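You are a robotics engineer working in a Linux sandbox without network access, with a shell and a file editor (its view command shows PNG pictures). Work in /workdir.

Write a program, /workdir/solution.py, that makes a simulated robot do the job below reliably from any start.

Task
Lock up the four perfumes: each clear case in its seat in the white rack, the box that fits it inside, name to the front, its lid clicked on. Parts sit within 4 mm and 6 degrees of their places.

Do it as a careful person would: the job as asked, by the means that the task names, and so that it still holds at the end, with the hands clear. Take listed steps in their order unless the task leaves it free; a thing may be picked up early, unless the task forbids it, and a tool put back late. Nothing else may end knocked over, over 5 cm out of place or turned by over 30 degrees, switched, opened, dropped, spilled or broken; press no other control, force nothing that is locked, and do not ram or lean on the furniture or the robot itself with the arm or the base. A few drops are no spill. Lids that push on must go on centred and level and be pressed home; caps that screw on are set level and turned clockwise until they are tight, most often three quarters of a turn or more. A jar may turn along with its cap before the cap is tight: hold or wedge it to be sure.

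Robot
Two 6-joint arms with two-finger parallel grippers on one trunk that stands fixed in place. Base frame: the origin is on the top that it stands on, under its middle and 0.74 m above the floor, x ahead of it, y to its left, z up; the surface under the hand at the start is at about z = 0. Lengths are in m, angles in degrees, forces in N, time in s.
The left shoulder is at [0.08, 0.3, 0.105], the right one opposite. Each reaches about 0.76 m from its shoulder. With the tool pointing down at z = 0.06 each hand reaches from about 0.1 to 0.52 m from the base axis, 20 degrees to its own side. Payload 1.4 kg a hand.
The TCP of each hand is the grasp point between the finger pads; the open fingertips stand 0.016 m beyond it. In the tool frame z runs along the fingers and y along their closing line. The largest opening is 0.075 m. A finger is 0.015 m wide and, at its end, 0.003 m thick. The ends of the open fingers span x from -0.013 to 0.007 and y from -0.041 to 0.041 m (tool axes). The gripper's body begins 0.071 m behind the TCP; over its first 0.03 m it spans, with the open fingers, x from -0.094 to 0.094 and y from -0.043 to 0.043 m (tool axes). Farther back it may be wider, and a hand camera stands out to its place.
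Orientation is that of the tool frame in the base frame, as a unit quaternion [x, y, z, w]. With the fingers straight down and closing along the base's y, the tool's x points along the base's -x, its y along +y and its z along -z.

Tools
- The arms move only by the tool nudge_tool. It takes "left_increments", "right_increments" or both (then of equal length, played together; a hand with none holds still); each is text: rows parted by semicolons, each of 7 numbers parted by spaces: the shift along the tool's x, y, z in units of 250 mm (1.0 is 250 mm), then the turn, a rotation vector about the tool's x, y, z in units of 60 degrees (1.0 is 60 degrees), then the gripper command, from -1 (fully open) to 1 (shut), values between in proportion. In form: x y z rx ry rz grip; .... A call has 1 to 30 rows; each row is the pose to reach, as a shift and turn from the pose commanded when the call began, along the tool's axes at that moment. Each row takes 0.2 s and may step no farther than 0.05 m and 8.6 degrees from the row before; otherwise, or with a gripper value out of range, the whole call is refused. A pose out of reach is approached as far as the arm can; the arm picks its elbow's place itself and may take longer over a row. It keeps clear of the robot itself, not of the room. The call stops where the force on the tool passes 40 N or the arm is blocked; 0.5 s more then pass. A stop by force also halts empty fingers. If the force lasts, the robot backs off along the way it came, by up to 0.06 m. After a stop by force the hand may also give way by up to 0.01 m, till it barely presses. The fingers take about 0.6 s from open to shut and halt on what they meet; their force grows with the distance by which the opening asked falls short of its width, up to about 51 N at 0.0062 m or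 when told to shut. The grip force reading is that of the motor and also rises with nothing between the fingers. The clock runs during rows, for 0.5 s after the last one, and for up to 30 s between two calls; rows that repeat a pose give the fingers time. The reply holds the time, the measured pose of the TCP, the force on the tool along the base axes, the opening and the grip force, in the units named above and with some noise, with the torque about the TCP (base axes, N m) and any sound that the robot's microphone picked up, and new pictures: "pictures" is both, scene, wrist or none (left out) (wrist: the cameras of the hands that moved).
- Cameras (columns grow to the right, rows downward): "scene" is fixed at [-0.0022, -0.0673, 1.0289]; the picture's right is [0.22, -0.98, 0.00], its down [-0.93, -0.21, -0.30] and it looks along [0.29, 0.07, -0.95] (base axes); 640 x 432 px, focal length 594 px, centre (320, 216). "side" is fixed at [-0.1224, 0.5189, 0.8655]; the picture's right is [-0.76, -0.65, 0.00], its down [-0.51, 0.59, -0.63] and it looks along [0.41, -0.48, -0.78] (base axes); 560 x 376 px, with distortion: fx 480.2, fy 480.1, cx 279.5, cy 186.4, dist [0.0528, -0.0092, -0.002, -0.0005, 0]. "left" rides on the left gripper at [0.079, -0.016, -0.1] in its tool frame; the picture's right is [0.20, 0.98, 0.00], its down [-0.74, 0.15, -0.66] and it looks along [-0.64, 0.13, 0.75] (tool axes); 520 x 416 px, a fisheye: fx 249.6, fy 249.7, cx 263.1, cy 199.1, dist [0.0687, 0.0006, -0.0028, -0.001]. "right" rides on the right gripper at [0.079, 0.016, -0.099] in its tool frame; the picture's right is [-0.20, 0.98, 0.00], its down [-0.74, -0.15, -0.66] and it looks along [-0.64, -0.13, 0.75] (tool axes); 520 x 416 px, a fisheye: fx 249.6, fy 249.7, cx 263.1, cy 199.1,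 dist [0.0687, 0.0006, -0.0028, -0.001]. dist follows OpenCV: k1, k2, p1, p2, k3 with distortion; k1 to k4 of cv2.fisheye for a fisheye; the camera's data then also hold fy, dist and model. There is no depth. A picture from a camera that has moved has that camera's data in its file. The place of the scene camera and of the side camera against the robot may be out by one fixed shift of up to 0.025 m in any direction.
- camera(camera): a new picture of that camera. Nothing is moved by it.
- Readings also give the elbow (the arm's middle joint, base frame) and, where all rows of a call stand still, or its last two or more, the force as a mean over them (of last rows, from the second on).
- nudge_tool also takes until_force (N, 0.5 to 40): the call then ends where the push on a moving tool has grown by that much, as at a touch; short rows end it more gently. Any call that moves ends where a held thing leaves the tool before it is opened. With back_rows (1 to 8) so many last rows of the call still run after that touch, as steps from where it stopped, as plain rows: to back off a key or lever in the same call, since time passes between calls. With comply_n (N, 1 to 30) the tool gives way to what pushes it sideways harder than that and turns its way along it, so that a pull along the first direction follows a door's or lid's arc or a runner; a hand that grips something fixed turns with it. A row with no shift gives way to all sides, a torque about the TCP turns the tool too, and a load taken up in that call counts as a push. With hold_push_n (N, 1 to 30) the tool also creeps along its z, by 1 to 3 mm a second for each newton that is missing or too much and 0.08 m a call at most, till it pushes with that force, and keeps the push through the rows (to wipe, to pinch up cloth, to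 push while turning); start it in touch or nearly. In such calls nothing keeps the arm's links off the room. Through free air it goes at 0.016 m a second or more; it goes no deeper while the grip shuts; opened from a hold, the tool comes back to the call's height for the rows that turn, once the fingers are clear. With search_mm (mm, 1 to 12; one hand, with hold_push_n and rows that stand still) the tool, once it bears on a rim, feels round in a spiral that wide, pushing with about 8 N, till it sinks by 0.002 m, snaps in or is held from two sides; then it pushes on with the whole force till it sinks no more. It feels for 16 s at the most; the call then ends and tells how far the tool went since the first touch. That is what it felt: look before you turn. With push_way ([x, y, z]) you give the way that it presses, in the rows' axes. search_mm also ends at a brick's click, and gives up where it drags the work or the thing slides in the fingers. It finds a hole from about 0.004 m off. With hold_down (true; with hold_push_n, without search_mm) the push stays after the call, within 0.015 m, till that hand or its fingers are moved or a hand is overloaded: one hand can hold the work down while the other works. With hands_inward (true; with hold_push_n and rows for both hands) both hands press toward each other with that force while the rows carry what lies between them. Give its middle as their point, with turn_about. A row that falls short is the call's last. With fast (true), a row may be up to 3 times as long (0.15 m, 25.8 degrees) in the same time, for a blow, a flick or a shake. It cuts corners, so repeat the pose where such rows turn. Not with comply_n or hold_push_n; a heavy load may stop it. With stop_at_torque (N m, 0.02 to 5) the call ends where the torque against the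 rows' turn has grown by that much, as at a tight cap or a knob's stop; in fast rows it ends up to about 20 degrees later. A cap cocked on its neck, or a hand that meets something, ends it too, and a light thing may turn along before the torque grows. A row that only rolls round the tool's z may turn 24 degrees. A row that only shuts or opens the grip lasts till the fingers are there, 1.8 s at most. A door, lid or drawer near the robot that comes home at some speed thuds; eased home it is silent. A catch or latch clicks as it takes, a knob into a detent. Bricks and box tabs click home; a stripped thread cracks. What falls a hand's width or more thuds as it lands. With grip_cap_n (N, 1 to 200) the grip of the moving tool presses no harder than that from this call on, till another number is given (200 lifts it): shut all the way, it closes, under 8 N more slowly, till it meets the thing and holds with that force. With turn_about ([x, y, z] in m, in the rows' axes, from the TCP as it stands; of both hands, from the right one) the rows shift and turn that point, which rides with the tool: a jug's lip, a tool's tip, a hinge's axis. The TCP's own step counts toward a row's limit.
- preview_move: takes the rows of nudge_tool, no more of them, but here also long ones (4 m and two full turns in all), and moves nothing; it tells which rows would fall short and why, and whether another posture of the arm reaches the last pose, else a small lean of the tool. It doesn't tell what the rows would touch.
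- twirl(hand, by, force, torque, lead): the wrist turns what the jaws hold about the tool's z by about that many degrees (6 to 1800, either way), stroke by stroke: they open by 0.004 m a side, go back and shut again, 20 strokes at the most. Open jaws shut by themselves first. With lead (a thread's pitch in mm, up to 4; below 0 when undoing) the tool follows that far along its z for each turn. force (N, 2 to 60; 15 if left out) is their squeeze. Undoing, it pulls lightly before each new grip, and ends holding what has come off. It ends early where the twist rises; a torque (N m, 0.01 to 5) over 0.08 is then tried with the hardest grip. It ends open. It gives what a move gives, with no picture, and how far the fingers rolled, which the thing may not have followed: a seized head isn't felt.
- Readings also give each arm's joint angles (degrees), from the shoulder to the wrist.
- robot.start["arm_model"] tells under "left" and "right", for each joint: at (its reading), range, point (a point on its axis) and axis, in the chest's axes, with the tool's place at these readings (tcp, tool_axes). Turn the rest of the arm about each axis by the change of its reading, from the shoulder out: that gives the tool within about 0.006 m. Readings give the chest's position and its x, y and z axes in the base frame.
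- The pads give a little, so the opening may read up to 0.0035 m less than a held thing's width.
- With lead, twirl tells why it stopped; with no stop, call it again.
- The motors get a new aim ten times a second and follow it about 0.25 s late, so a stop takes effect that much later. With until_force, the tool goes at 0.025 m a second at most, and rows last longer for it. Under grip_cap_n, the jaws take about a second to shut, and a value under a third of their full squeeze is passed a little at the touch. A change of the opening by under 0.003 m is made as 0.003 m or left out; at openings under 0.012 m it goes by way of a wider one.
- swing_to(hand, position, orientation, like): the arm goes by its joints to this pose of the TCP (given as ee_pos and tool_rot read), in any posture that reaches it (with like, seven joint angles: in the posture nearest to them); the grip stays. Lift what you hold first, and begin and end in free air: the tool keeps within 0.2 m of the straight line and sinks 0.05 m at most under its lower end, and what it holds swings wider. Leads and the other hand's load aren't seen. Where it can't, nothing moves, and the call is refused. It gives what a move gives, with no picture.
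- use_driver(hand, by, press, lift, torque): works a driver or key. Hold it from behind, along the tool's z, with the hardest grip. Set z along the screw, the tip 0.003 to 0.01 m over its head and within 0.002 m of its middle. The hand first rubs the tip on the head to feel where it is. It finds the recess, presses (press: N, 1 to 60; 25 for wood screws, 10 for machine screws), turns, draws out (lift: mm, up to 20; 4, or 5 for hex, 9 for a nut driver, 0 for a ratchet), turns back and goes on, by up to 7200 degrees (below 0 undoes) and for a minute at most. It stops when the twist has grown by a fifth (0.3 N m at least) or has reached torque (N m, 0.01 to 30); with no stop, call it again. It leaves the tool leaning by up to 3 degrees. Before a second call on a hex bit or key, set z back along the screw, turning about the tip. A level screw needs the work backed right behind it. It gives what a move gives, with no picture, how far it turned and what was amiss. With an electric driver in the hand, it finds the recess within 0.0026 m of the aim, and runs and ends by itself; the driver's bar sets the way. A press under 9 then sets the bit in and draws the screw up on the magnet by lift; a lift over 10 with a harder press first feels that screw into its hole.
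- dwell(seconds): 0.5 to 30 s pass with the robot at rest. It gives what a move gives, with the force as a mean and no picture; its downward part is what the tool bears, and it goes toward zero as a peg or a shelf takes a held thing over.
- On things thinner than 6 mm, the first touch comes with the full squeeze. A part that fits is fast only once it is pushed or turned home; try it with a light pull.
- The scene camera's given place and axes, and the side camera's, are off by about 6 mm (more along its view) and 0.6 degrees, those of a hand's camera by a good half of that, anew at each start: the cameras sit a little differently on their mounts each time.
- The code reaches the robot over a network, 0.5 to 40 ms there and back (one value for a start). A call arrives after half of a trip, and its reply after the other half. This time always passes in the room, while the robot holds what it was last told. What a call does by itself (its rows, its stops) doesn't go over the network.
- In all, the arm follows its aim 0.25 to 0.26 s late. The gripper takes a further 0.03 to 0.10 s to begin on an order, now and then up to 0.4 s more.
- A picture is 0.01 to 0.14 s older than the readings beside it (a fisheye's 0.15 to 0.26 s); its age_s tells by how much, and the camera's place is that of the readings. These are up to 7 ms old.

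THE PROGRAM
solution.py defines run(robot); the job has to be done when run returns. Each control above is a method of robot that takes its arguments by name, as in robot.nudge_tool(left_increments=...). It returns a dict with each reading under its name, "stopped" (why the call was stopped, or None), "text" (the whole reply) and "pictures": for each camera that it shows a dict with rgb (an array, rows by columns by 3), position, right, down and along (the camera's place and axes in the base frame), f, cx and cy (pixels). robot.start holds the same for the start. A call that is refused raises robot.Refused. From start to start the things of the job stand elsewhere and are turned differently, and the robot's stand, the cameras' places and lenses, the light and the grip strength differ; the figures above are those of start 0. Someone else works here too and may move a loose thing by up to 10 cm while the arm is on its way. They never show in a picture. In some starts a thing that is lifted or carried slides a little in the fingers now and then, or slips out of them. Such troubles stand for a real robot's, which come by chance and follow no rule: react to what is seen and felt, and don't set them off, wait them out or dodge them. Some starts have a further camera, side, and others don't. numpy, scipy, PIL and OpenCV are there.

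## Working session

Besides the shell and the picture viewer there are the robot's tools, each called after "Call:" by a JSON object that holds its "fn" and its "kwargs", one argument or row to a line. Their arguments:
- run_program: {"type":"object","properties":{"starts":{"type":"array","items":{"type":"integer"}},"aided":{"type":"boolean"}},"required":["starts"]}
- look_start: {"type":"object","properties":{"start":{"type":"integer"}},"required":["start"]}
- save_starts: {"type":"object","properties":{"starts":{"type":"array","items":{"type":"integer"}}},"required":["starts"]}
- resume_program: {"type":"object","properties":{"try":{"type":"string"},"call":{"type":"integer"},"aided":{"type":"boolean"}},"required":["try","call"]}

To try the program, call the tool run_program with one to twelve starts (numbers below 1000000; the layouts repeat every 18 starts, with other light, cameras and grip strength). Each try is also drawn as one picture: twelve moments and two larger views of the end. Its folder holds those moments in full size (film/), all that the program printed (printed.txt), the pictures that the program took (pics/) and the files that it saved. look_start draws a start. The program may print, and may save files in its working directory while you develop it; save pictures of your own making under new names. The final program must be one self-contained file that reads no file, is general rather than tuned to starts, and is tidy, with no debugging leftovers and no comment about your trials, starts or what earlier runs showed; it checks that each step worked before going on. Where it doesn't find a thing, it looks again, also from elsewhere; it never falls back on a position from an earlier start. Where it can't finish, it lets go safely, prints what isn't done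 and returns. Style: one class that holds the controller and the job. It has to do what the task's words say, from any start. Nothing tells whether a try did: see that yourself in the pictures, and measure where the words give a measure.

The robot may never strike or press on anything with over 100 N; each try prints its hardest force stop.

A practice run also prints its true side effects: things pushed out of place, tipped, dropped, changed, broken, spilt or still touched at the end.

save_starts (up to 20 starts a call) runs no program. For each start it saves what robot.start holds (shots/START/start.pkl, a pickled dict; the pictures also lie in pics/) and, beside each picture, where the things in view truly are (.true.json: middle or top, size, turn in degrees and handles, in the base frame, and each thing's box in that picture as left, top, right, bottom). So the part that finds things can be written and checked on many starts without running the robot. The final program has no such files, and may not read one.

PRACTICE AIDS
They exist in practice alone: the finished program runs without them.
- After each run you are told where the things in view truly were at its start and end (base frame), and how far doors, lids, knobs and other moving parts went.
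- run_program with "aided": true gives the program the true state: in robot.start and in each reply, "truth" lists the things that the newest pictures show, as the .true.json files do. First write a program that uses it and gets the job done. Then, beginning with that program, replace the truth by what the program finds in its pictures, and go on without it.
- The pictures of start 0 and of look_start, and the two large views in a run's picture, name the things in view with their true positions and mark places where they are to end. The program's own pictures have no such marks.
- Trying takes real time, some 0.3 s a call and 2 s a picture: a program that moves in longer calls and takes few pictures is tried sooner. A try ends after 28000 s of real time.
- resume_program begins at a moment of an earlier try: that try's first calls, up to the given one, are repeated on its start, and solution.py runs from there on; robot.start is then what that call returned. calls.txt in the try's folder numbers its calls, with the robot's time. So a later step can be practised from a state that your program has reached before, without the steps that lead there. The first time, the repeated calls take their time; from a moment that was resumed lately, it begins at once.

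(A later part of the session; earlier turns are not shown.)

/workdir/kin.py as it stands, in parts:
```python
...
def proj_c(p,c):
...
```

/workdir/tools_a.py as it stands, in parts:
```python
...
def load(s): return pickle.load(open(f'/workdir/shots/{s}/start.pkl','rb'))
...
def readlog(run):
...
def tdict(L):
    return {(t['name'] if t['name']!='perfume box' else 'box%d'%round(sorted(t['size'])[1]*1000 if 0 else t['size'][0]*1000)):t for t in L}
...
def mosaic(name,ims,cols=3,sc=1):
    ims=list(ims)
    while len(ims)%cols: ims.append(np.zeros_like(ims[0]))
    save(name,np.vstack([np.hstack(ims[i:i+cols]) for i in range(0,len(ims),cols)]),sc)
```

Call:
{"fn": "run_program", "kwargs": {
  "starts": [0,1,3,9,12,16],
  "aided": true
}}

```text
start 0: the program ran to its end; ended at 89 s after 42 calls; force stops 0; side effects: none; picture: runs/006_start0/film.png
truly, at the start (base frame, m): perfume rack middle [0.378, 0.047, 0.011], turned -101.0 degrees; tall security case middle [0.288, 0.419, 0.054], turned 110.0 degrees; perfume box middle [0.446, -0.171, 0.059], turned -89.0 degrees; slim security case middle [0.433, 0.321, 0.046], turned -64.0 degrees; perfume box middle [0.235, -0.284, 0.051], turned -92.0 degrees; broad security case middle [0.387, 0.428, 0.038], turned 127.0 degrees; perfume box middle [0.299, -0.204, 0.043], turned -117.0 degrees; squat security case middle [0.301, 0.297, 0.03], turned -81.0 degrees; perfume box middle [0.485, -0.266, 0.035], turned -111.0 degrees; tall case lid middle [0.257, -0.033, 0.015], turned -81.0 degrees; slim case lid middle [0.206, 0.164, 0.015], turned -86.0 degrees; broad case lid middle [0.125, -0.11, 0.015], turned -76.0 degrees; squat case lid middle [0.103, 0.087, 0.015], turned -78.0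 degrees; buff tester bottle middle [0.38, 0.54, 0.037], turned -99.0 degrees; perfume rack leaflet middle [0.579, 0.06, 0.133], turned -90.0 degrees; bottle pump middle [0.28, 0.553, 0.052], turned -90.0 degrees
truly, at the end (base frame, m): perfume rack middle [0.378, 0.047, 0.011], turned -101.0 degrees; tall security case middle [0.288, 0.419, 0.054], turned 110.0 degrees; perfume box middle [0.446, -0.171, 0.059], turned -89.0 degrees; slim security case middle [0.433, 0.321, 0.046], turned -64.0 degrees; perfume box middle [0.235, -0.284, 0.051], turned -92.0 degrees; broad security case middle [0.387, 0.428, 0.038], turned 127.0 degrees; perfume box middle [0.299, -0.204, 0.043], turned -117.0 degrees; squat security case middle [0.301, 0.297, 0.03], turned -81.0 degrees; perfume box middle [0.485, -0.266, 0.035], turned -111.0 degrees; tall case lid middle [0.257, -0.033, 0.015], turned -81.0 degrees; slim case lid middle [0.206, 0.164, 0.015], turned -86.0 degrees; broad case lid middle [0.125, -0.11, 0.015], turned -76.0 degrees; squat case lid middle [0.103, 0.087, 0.015], turned -78.0 degrees; buff tester bottle middle [0.38, 0.54, 0.037], turned -99.0 degrees; pump holder middle [0.28, 0.585, 0.028], turned -90.0 degrees; swab pot middle [0.445, 0.58, 0.039], turned 90.0 degrees
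['broad box', 'broad case', 'broad lid', 'leaflet', 'rack', 'slim box', 'slim case', 'slim lid', 'squat box', 'squat case', 'squat lid', 'tall box', 'tall case', 'tall lid'] {'name': 'perfume rack leaflet', 'centre': [0.579, 0.06, 0.133], 'size': [0.42, 0.193, 0.265], 'yaw': -90.0, 'tilt': 0, 'foot_top_z': [0.0, 0.265]}

start 1: the program ran to its end; ended at 93 s after 42 calls; force stops 0; side effects: none; picture: runs/006_start1/film.png
truly, at the start (base frame, m): perfume rack middle [0.422, -0.052, 0.011], turned -89.0 degrees; tall security case middle [0.24, 0.304, 0.054], turned -62.0 degrees; perfume box middle [0.416, -0.301, 0.059], turned -104.0 degrees; slim security case middle [0.424, 0.177, 0.046], turned 25.0 degrees; perfume box middle [0.373, -0.405, 0.051], turned -174.0 degrees; broad security case middle [0.339, 0.285, 0.038], turned -172.0 degrees; perfume box middle [0.349, -0.294, 0.043], turned -109.0 degrees; squat security case middle [0.344, 0.203, 0.03], turned -90.0 degrees; perfume box middle [0.489, -0.411, 0.035], turned -125.0 degrees; tall case lid middle [0.29, -0.114, 0.015], turned -116.0 degrees; slim case lid middle [0.256, 0.009, 0.015], turned -130.0 degrees; broad case lid middle [0.166, -0.142, 0.015], turned 43.0 degrees; squat case lid middle [0.145, 0.069, 0.015], turned 66.0 degrees; buff tester bottle middle [0.43, 0.44, 0.037], turned -99.0 degrees; bottle pump middle [0.33, 0.453, 0.052], turned -90.0 degrees; pump holder middle [0.33, 0.485, 0.028], turned -90.0 degrees
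truly, at the end (base frame, m): perfume rack middle [0.422, -0.052, 0.011], turned -89.0 degrees; tall security case middle [0.24, 0.304, 0.054], turned -62.0 degrees; perfume box middle [0.416, -0.301, 0.059], turned -104.0 degrees; slim security case middle [0.424, 0.177, 0.046], turned 25.0 degrees; perfume box middle [0.373, -0.405, 0.051], turned -174.0 degrees; broad security case middle [0.339, 0.285, 0.038], turned -172.0 degrees; perfume box middle [0.349, -0.294, 0.043], turned -109.0 degrees; squat security case middle [0.344, 0.203, 0.03], turned -90.0 degrees; perfume box middle [0.489, -0.411, 0.035], turned -125.0 degrees; tall case lid middle [0.29, -0.114, 0.015], turned -116.0 degrees; slim case lid middle [0.256, 0.009, 0.015], turned -130.0 degrees; broad case lid middle [0.166, -0.142, 0.015], turned 43.0 degrees; squat case lid middle [0.145, 0.069, 0.015], turned 66.0 degrees; bottle pump middle [0.33, 0.453, 0.052], turned -90.0 degrees; bottle pump middle [0.33, 0.517, 0.052], turned -90.0 degrees; pump holder middle [0.33, 0.485, 0.028], turned -90.0 degrees
['broad box', 'broad case', 'broad lid', 'leaflet', 'rack', 'slim box', 'slim case', 'slim lid', 'squat box', 'squat case', 'squat lid', 'tall box', 'tall case', 'tall lid'] {'name': 'perfume rack leaflet', 'centre': [0.619, -0.031, 0.133], 'size': [0.42, 0.193, 0.265], 'yaw': -91.0, 'tilt': 0, 'foot_top_z': [0.0, 0.265]}

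start 3: the program ran to its end; ended at 103 s after 44 calls; force stops 0; side effects: none; picture: runs/006_start3/film.png
truly, at the start (base frame, m): perfume rack middle [0.41, 0.005, 0.011], turned -81.0 degrees; tall security case middle [0.22, 0.275, 0.054], turned -69.0 degrees; perfume box middle [0.534, -0.23, 0.059], turned -81.0 degrees; slim security case middle [0.476, 0.251, 0.046], turned -59.0 degrees; perfume box middle [0.375, -0.31, 0.051], turned -69.0 degrees; broad security case middle [0.456, 0.343, 0.038], turned -55.0 degrees; perfume box middle [0.342, -0.229, 0.043], turned -66.0 degrees; squat security case middle [0.361, 0.253, 0.03], turned -83.0 degrees; perfume box middle [0.477, -0.232, 0.035], turned -83.0 degrees; tall case lid middle [0.285, -0.107, 0.015], turned -91.0 degrees; slim case lid middle [0.281, -0.001, 0.015], turned -124.0 degrees; broad case lid middle [0.145, -0.019, 0.015], turned -56.0 degrees; squat case lid middle [0.206, 0.165, 0.015], turned -76.0 degrees; buff tester bottle middle [0.43, 0.49, 0.037], turned -99.0 degrees; bottle pump middle [0.33, 0.503, 0.052], turned -90.0 degrees; pump holder middle [0.33, 0.535, 0.028], turned -90.0 degrees
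truly, at the end (base frame, m): perfume rack middle [0.41, 0.005, 0.011], turned -81.0 degrees; tall security case middle [0.22, 0.275, 0.054], turned -69.0 degrees; perfume box middle [0.534, -0.23, 0.059], turned -81.0 degrees; slim security case middle [0.476, 0.251, 0.046], turned -59.0 degrees; perfume box middle [0.375, -0.31, 0.051], turned -69.0 degrees; broad security case middle [0.456, 0.343, 0.038], turned -55.0 degrees; perfume box middle [0.342, -0.229, 0.043], turned -66.0 degrees; squat security case middle [0.361, 0.253, 0.03], turned -83.0 degrees; perfume box middle [0.477, -0.232, 0.035], turned -83.0 degrees; tall case lid middle [0.285, -0.107, 0.015], turned -91.0 degrees; slim case lid middle [0.281, -0.001, 0.015], turned -124.0 degrees; broad case lid middle [0.145, -0.019, 0.015], turned -56.0 degrees; squat case lid middle [0.206, 0.165, 0.015], turned -76.0 degrees; bottle pump middle [0.33, 0.503, 0.052], turned -90.0 degrees; bottle pump middle [0.33, 0.567, 0.052], turned -90.0 degrees; pump holder middle [0.33, 0.535, 0.028], turned -90.0 degrees
['broad box', 'broad case', 'broad lid', 'leaflet', 'rack', 'slim box', 'slim case', 'slim lid', 'squat box', 'squat case', 'squat lid', 'tall box', 'tall case', 'tall lid'] {'name': 'perfume rack leaflet', 'centre': [0.626, 0.053, 0.133], 'size': [0.42, 0.193, 0.265], 'yaw': -90.0, 'tilt': 0, 'foot_top_z': [0.0, 0.265]}

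start 9: the program ran to its end; ended at 93 s after 42 calls; force stops 0; side effects: none; picture: runs/006_start9/film.png
truly, at the start (base frame, m): perfume rack middle [0.343, 0.094, 0.011], turned -90.0 degrees; tall security case middle [0.225, 0.465, 0.054], turned -81.0 degrees; perfume box middle [0.377, -0.131, 0.059], turned -148.0 degrees; slim security case middle [0.49, 0.366, 0.046], turned -78.0 degrees; perfume box middle [0.164, -0.191, 0.051], turned 137.0 degrees; broad security case middle [0.393, 0.417, 0.038], turned -74.0 degrees; perfume box middle [0.29, -0.181, 0.043], turned -104.0 degrees; squat security case middle [0.312, 0.349, 0.03], turned -95.0 degrees; perfume box middle [0.264, -0.27, 0.035], turned -148.0 degrees; tall case lid middle [0.234, 0.006, 0.015], turned 56.0 degrees; slim case lid middle [0.232, 0.171, 0.015], turned 128.0 degrees; broad case lid middle [0.101, 0.077, 0.015], turned -89.0 degrees; squat case lid middle [0.148, 0.189, 0.015], turned -94.0 degrees; perfume rack leaflet middle [0.538, 0.093, 0.133], turned -92.0 degrees; buff tester bottle middle [0.38, 0.59, 0.037], turned -99.0 degrees; bottle pump middle [0.28, 0.603, 0.052], turned -90.0 degrees
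truly, at the end (base frame, m): perfume rack middle [0.343, 0.094, 0.011], turned -90.0 degrees; tall security case middle [0.225, 0.465, 0.054], turned -81.0 degrees; perfume box middle [0.377, -0.131, 0.059], turned -148.0 degrees; slim security case middle [0.49, 0.366, 0.046], turned -78.0 degrees; perfume box middle [0.164, -0.191, 0.051], turned 137.0 degrees; broad security case middle [0.393, 0.417, 0.038], turned -74.0 degrees; perfume box middle [0.29, -0.181, 0.043], turned -104.0 degrees; squat security case middle [0.312, 0.349, 0.03], turned -95.0 degrees; perfume box middle [0.264, -0.27, 0.035], turned -148.0 degrees; tall case lid middle [0.234, 0.006, 0.015], turned 56.0 degrees; slim case lid middle [0.239, 0.234, 0.015], turned 120.0 degrees; broad case lid middle [0.101, 0.077, 0.015], turned -89.0 degrees; squat case lid middle [0.148, 0.189, 0.015], turned -94.0 degrees; bottle pump middle [0.28, 0.603, 0.052], turned -90.0 degrees; buff tester bottle middle [0.38, 0.59, 0.037], turned -99.0 degrees; perfume rack leaflet middle [0.538, 0.093, 0.133], turned -92.0 degrees
['broad box', 'broad case', 'broad lid', 'leaflet', 'rack', 'slim box', 'slim case', 'slim lid', 'squat box', 'squat case', 'squat lid', 'tall box', 'tall case', 'tall lid'] {'name': 'perfume rack leaflet', 'centre': [0.538, 0.093, 0.133], 'size': [0.42, 0.193, 0.265], 'yaw': -92.0, 'tilt': 0, 'foot_top_z': [0.0, 0.265]}

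start 12: the program ran to its end; ended at 95 s after 42 calls; force stops 0; side effects: none; picture: runs/006_start12/film.png
truly, at the start (base frame, m): perfume rack middle [0.326, -0.051, 0.011], turned -84.0 degrees; tall security case middle [0.246, 0.331, 0.054], turned -110.0 degrees; perfume box middle [0.388, -0.27, 0.059], turned -101.0 degrees; slim security case middle [0.383, 0.195, 0.046], turned 150.0 degrees; perfume box middle [0.162, -0.39, 0.051], turned -76.0 degrees; broad security case middle [0.425, 0.344, 0.038], turned -106.0 degrees; perfume box middle [0.312, -0.316, 0.043], turned -84.0 degrees; squat security case middle [0.197, 0.217, 0.03], turned -76.0 degrees; perfume box middle [0.381, -0.383, 0.035], turned 109.0 degrees; tall case lid middle [0.19, -0.107, 0.015], turned -59.0 degrees; slim case lid middle [0.206, -0.012, 0.015], turned -103.0 degrees; broad case lid middle [0.193, -0.266, 0.015], turned -166.0 degrees; squat case lid middle [0.193, 0.105, 0.015], turned -85.0 degrees; buff tester bottle middle [0.38, 0.44, 0.037], turned -99.0 degrees; bottle pump middle [0.28, 0.453, 0.052], turned -90.0 degrees; swab pot middle [0.445, 0.48, 0.039], turned 90.0 degrees
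truly, at the end (base frame, m): perfume rack middle [0.326, -0.051, 0.011], turned -84.0 degrees; tall security case middle [0.246, 0.331, 0.054], turned -110.0 degrees; perfume box middle [0.388, -0.27, 0.059], turned -101.0 degrees; slim security case middle [0.383, 0.195, 0.046], turned 150.0 degrees; perfume box middle [0.162, -0.39, 0.051], turned -76.0 degrees; broad security case middle [0.425, 0.344, 0.038], turned -106.0 degrees; perfume box middle [0.312, -0.316, 0.043], turned -84.0 degrees; squat security case middle [0.197, 0.217, 0.03], turned -76.0 degrees; perfume box middle [0.381, -0.383, 0.035], turned 109.0 degrees; tall case lid middle [0.19, -0.107, 0.015], turned -59.0 degrees; slim case lid middle [0.206, -0.012, 0.015], turned -103.0 degrees; broad case lid middle [0.193, -0.266, 0.015], turned -166.0 degrees; squat case lid middle [0.193, 0.105, 0.015], turned -85.0 degrees; bottle pump middle [0.28, 0.453, 0.052], turned -90.0 degrees; bottle pump middle [0.28, 0.517, 0.052], turned -90.0 degrees; pump holder middle [0.28, 0.485, 0.028], turned -90.0 degrees
['broad box', 'broad case', 'broad lid', 'leaflet', 'rack', 'slim box', 'slim case', 'slim lid', 'squat box', 'squat case', 'squat lid', 'tall box', 'tall case', 'tall lid'] {'name': 'perfume rack leaflet', 'centre': [0.561, -0.08, 0.133], 'size': [0.42, 0.193, 0.265], 'yaw': -95.0, 'tilt': 0, 'foot_top_z': [0.0, 0.265]}

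start 16: the program ran to its end; ended at 95 s after 42 calls; force stops 0; side effects: none; picture: runs/006_start16/film.png
truly, at the start (base frame, m): perfume rack middle [0.411, -0.091, 0.011], turned -90.0 degrees; tall security case middle [0.344, 0.251, 0.054], turned -115.0 degrees; perfume box middle [0.475, -0.335, 0.059], turned 83.0 degrees; slim security case middle [0.449, 0.15, 0.046], turned -110.0 degrees; perfume box middle [0.209, -0.421, 0.051], turned -114.0 degrees; broad security case middle [0.418, 0.262, 0.038], turned -94.0 degrees; perfume box middle [0.334, -0.329, 0.043], turned -67.0 degrees; squat security case middle [0.352, 0.149, 0.03], turned -92.0 degrees; perfume box middle [0.554, -0.357, 0.035], turned -114.0 degrees; tall case lid middle [0.256, -0.145, 0.015], turned -148.0 degrees; slim case lid middle [0.295, -0.038, 0.015], turned -90.0 degrees; broad case lid middle [0.264, -0.286, 0.015], turned -92.0 degrees; squat case lid middle [0.185, -0.042, 0.015], turned -78.0 degrees; buff tester bottle middle [0.43, 0.39, 0.037], turned -99.0 degrees; bottle pump middle [0.33, 0.403, 0.052], turned -90.0 degrees; pump holder middle [0.33, 0.435, 0.028], turned -90.0 degrees
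truly, at the end (base frame, m): perfume rack middle [0.411, -0.091, 0.011], turned -90.0 degrees; tall security case middle [0.344, 0.251, 0.054], turned -115.0 degrees; perfume box middle [0.475, -0.335, 0.059], turned 83.0 degrees; slim security case middle [0.449, 0.15, 0.046], turned -110.0 degrees; perfume box middle [0.209, -0.421, 0.051], turned -114.0 degrees; broad security case middle [0.418, 0.262, 0.038], turned -94.0 degrees; perfume box middle [0.334, -0.329, 0.043], turned -67.0 degrees; squat security case middle [0.352, 0.149, 0.03], turned -92.0 degrees; perfume box middle [0.554, -0.357, 0.035], turned -114.0 degrees; tall case lid middle [0.256, -0.145, 0.015], turned -148.0 degrees; slim case lid middle [0.295, -0.038, 0.015], turned -90.0 degrees; broad case lid middle [0.264, -0.286, 0.015], turned -92.0 degrees; squat case lid middle [0.185, -0.042, 0.015], turned -78.0 degrees; bottle pump middle [0.33, 0.403, 0.052], turned -90.0 degrees; bottle pump middle [0.33, 0.467, 0.052], turned -90.0 degrees; pump holder middle [0.33, 0.435, 0.028], turned -90.0 degrees
['broad box', 'broad case', 'broad lid', 'rack', 'slim box', 'slim case', 'slim lid', 'squat box', 'squat case', 'squat lid', 'tall box', 'tall case', 'tall lid'] None
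```

```bash
ls /workdir/runs
```

```text
003_start12
004_start4
005_start22
006_start0
006_start1
006_start12
006_start16
006_start3
006_start9
```

```bash
cd /workdir; cat >> tools_a.py <<'E'
def rlog(run,start):
    out=[]
    with open(f'/workdir/runs/{run:03d}_start{start}/log.pkl','rb') as f:
        while True:
            try: out.append(pickle.load(f))
            except EOFError: break
    return out
def rpics(L): return [(k['camera'],r['pictures'][k['camera']],r.get('truth')) for n,k,r in L if n=='camera']
E
python3 -c "
from tools_a import *
P=rpics(rlog(6,0)); mosaic('m0',[p[1]['rgb'] for p in P[:12]],4)
mosaic('m1',[p[1]['rgb'] for s in (0,3) for p in rpics(rlog(6,s))[12:]],4)
"
```

```text
(no output)
```

View /workdir/v/m0.png

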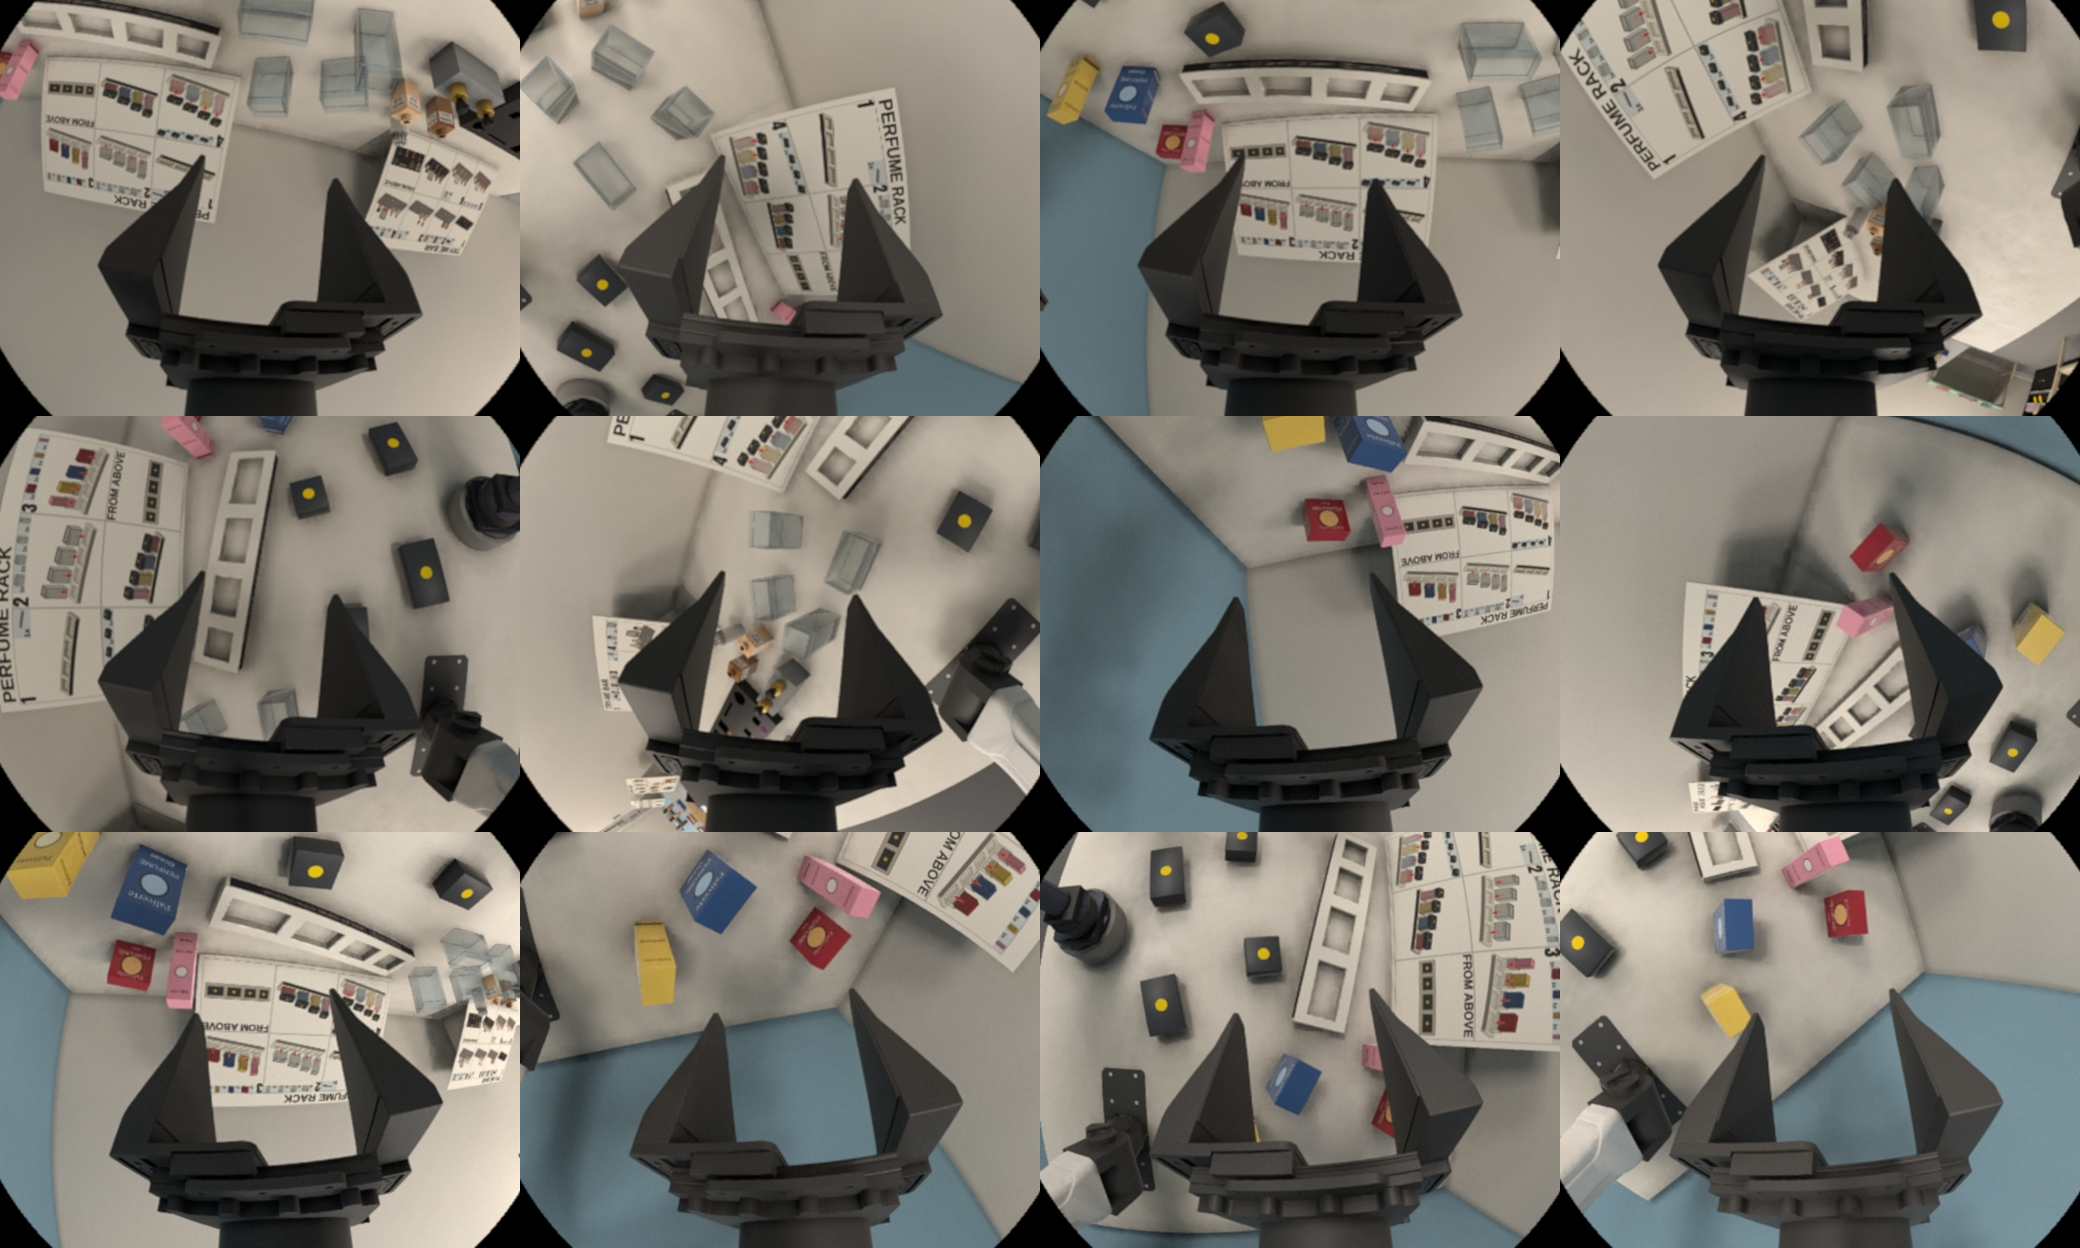

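View /workdir/v/m1.png

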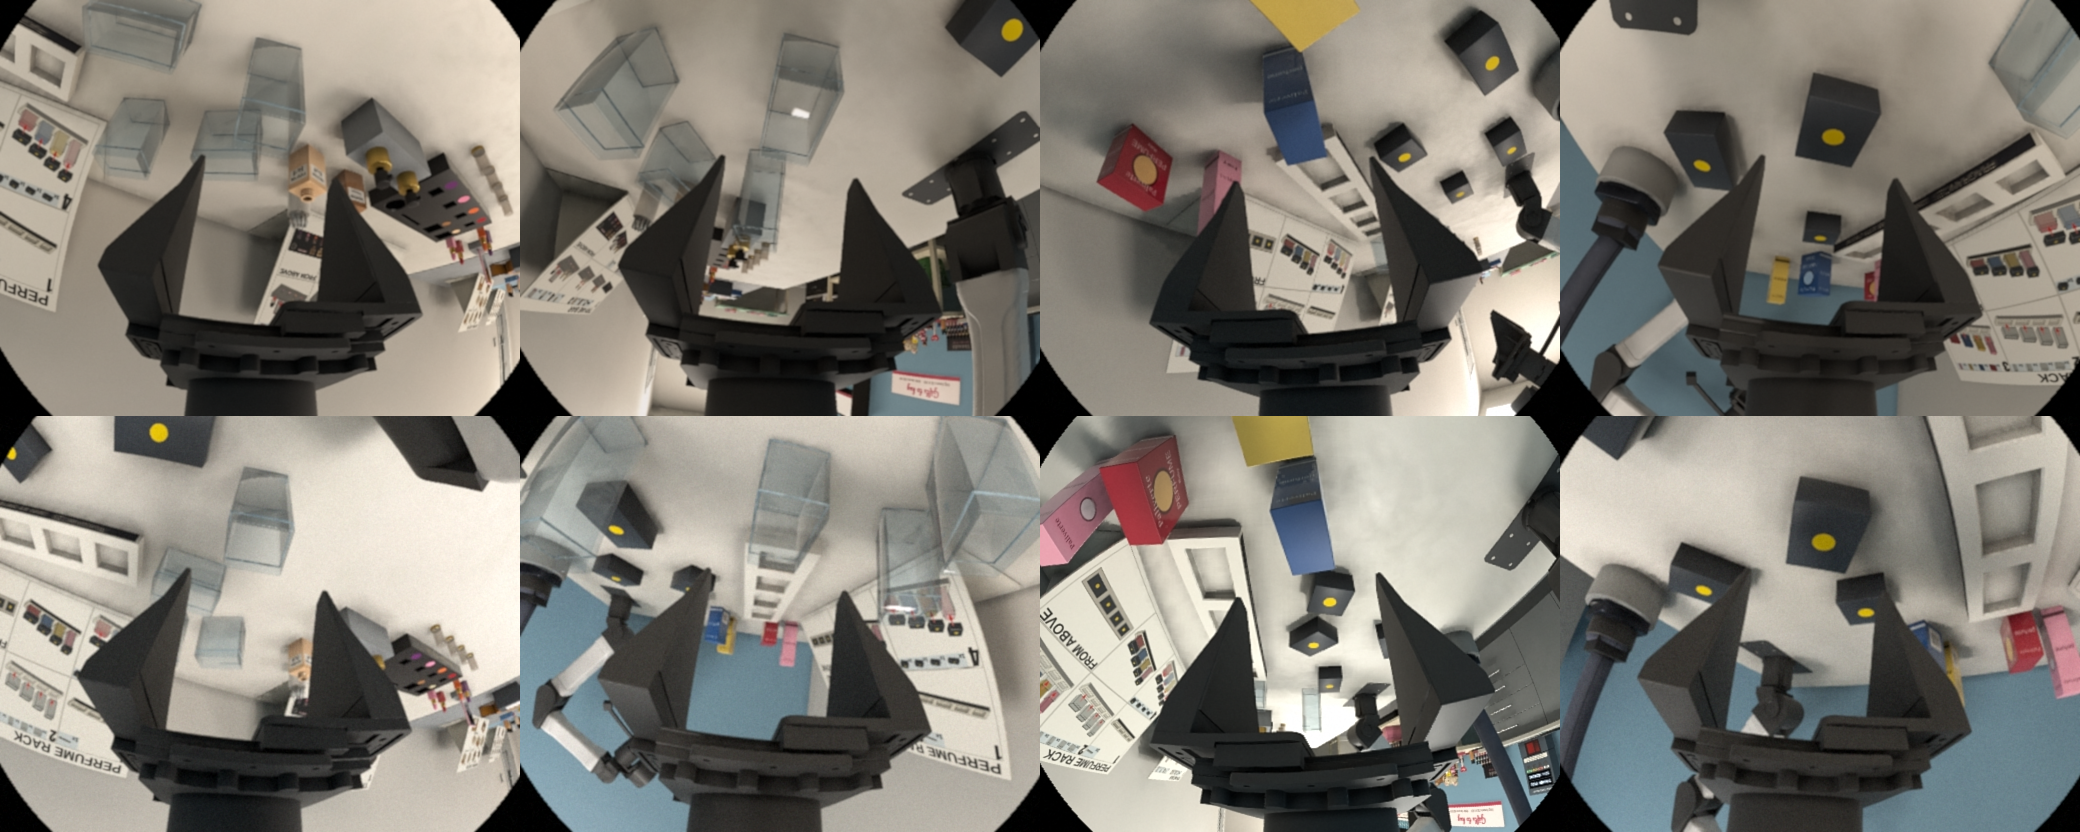

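```bash
cd /workdir; python3 -c "
from tools_a import *
def tint(x):
    x=x.astype(np.float32); return np.log((x[...,2]+x[...,1]+10)/(2*x[...,0]+10))
A=rpics(rlog(6,0));B=rpics(rlog(6,3));C=rpics(rlog(6,12))
ims=[]
cr=[A[12][1]['rgb'][0:200,170:370],A[13][1]['rgb'][0:200,150:350],B[13][1]['rgb'][0:200,170:370],C[12][1]['rgb'][0:200,170:370]]
for c in cr: ims.append(np.clip((c.astype(float)-60)*1.6,0,255).astype(np.uint8))
for c in cr:
    t=tint(c); t-=np.percentile(t,20); ims.append(np.repeat(np.clip(60+t*700,0,255).astype(np.uint8)[...,None],3,2))
mosaic('m0',ims,4,2.4)
"
```

```text
(no output)
```

View /workdir/v/m0.png

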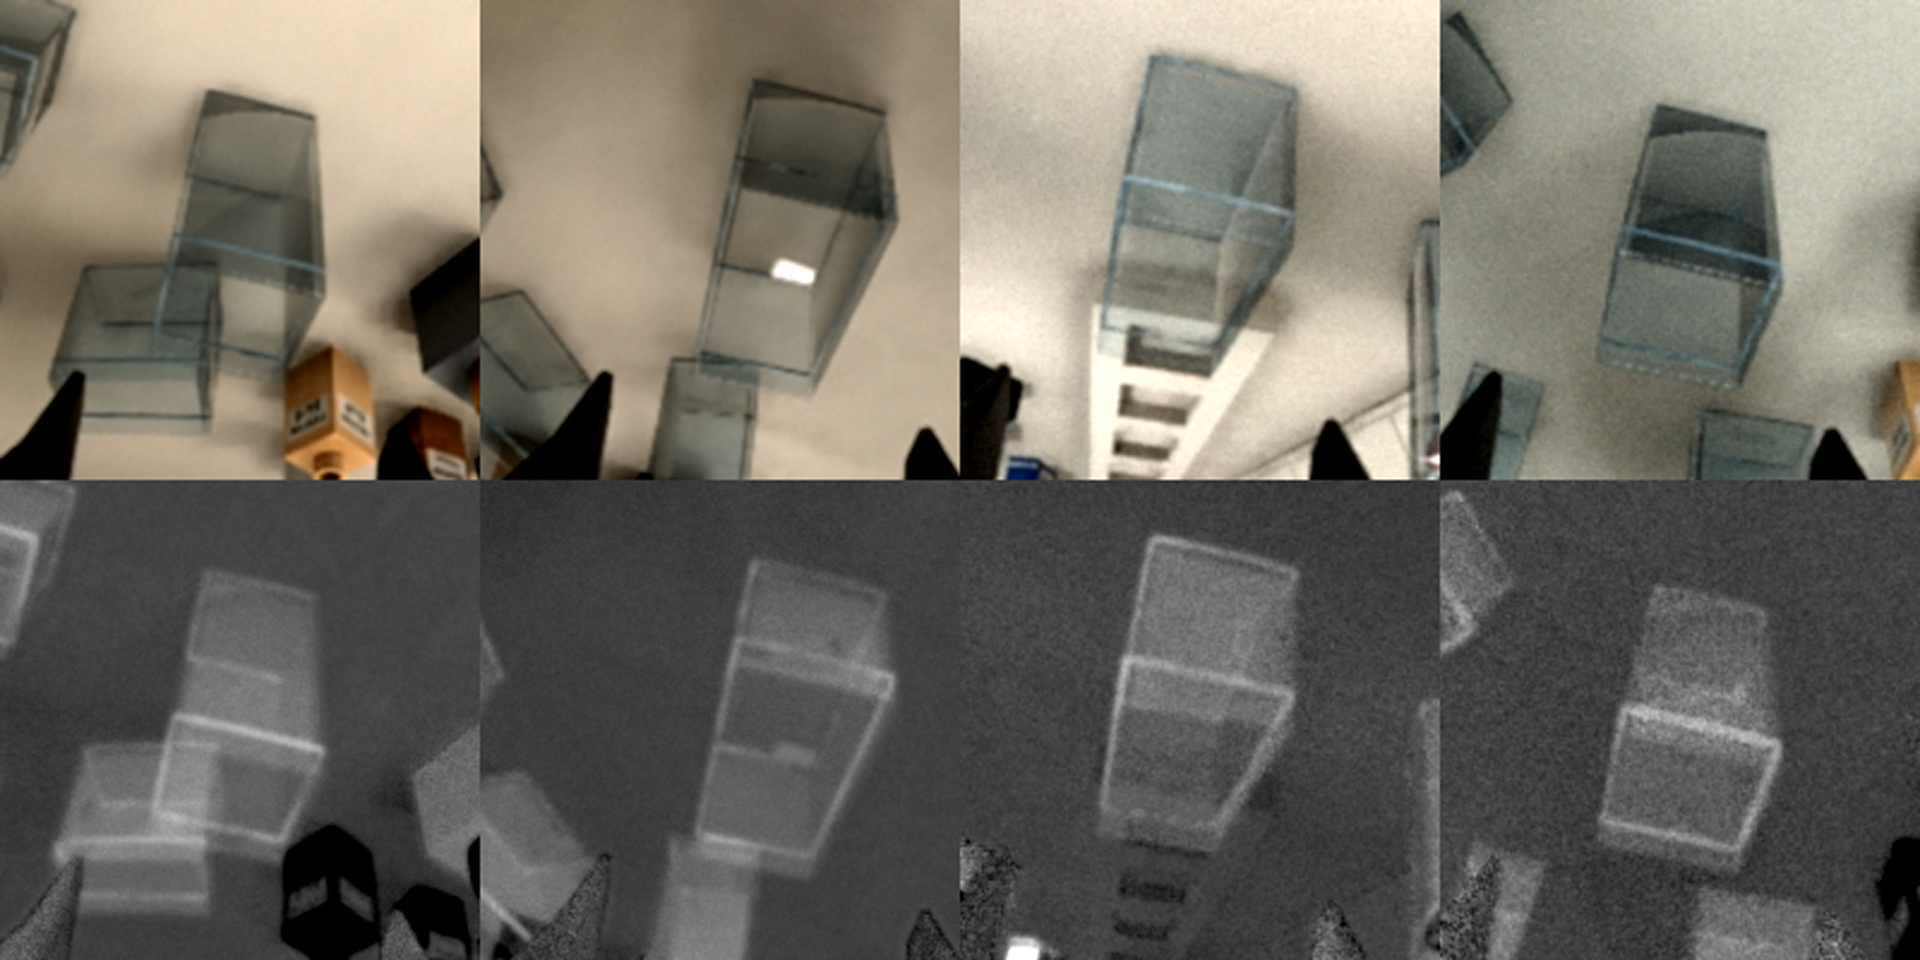

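```bash
cd /workdir; cat > t19.py <<'E'
from tools_a import *; from vis0 import *
L=readlog(4); TR={}
for n,k,r in L: TR.update(tdict(r.get('truth',[])))
print(TR['perfume rack leaflet'])
F=pickle.load(open('fit4b0.pkl','rb'))
def rectify(f,T,o,ex,ey,w,h,res):
    xx,yy=np.meshgrid(np.arange(w)*res,np.arange(h)*res); X=np.array(o)+xx[...,None]*ex+yy[...,None]*ey
    X=X@T[:3,:3].T+T[:3,3]; Tc=f[3]; c=(X-Tc[:3,3])@Tc[:3,:3]; u=proj_c(f[2],c).astype(np.float32)
    return cv2.remap(f[2]['rgb'],u,None,cv2.INTER_CUBIC)
T=Tof(TR['perfume rack leaflet']); a=np.radians(20)
ims=[rectify(F[i],T,np.array([-.24,-.0965,0])+.31*np.array([0,np.sin(a),np.cos(a)]),np.array([1,0,0]),-np.array([0,np.sin(a),np.cos(a)]),480,340,.001) for i in (0,5,14,24,30,39)]
for im in ims:
    for x in (30,450): im[:,x,0]=255
    for y in (28,310): im[y,:,0]=255
mosaic('m0',ims,3,1.3)
T=Tof(TR['perfume rack'])
ims=[rectify(F[i],T,[-.19,-.04,.032],np.array([1,0,0]),np.array([0,0,-1]),1520,168,.00025) for i in (0,33,37,39)]
for im in ims:
    for y in (40,128): im[y,::3]=(255,0,0)
mosaic('m1',ims,1)
E
python3 t19.py
```

```text
{'name': 'perfume rack leaflet', 'centre': [0.614, 0.044, 0.133], 'size': [0.42, 0.193, 0.265], 'yaw': -94.0, 'tilt': 0, 'foot_top_z': [0.0, 0.265]}
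```

View /workdir/v/m0.png

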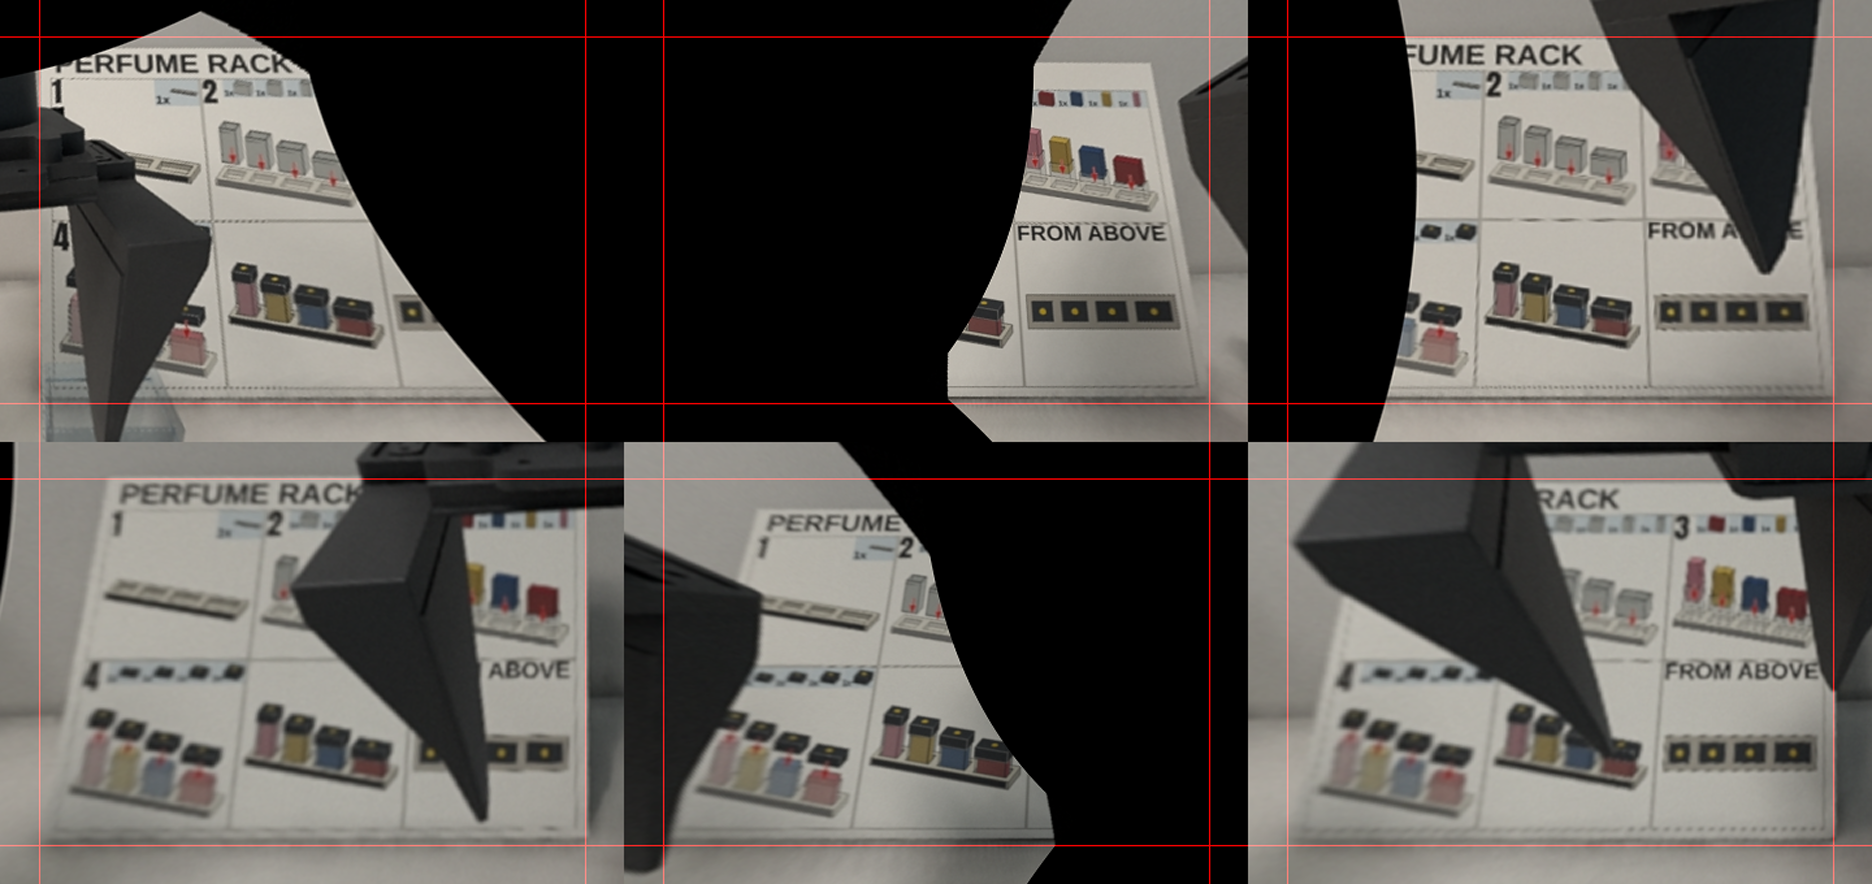

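View /workdir/v/m1.png

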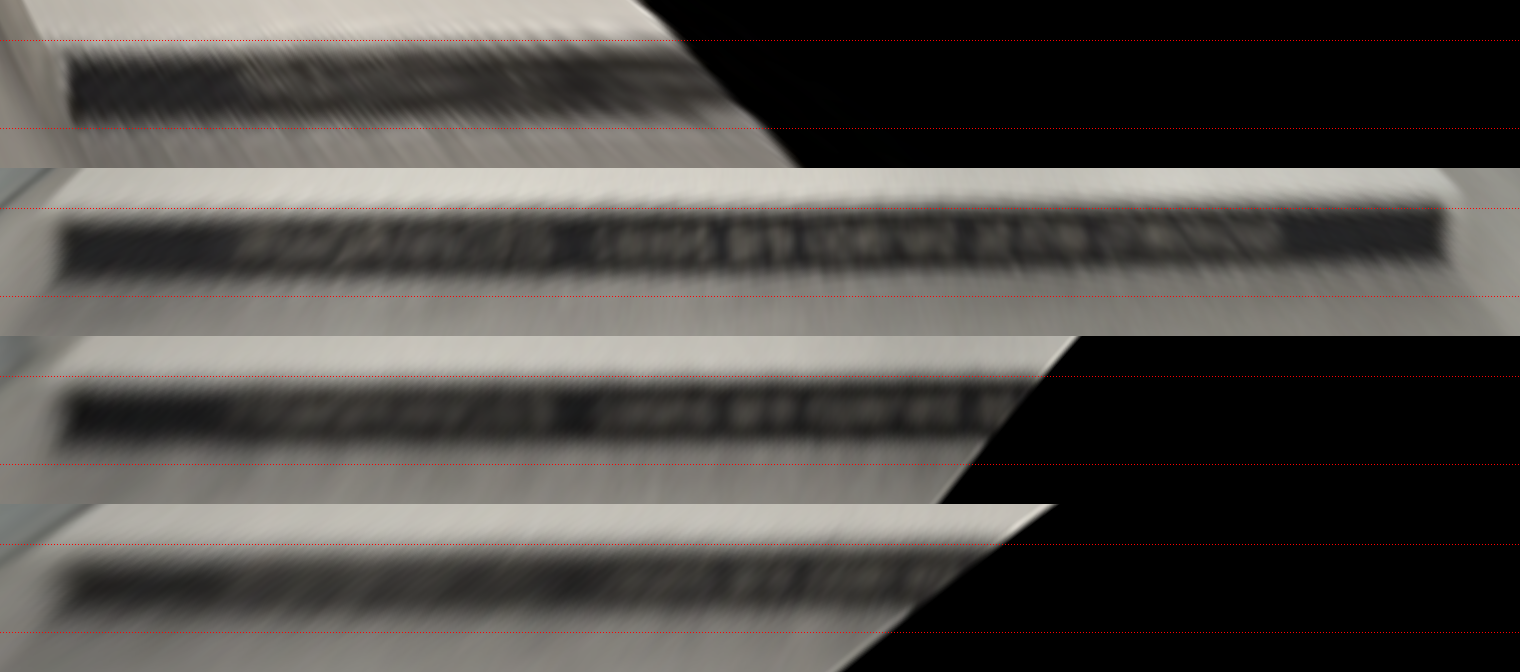

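```bash
cd /workdir; sed -i 's/a=np.radians(20)/a=np.radians(35)/; s/+.31\*np.array/+.34*np.array/; s/480,340,.001/480,370,.001/; s/for y in (28,310)/for y in (20,340)/' t19.py; python3 t19.py
```

```text
{'name': 'perfume rack leaflet', 'centre': [0.614, 0.044, 0.133], 'size': [0.42, 0.193, 0.265], 'yaw': -94.0, 'tilt': 0, 'foot_top_z': [0.0, 0.265]}
```

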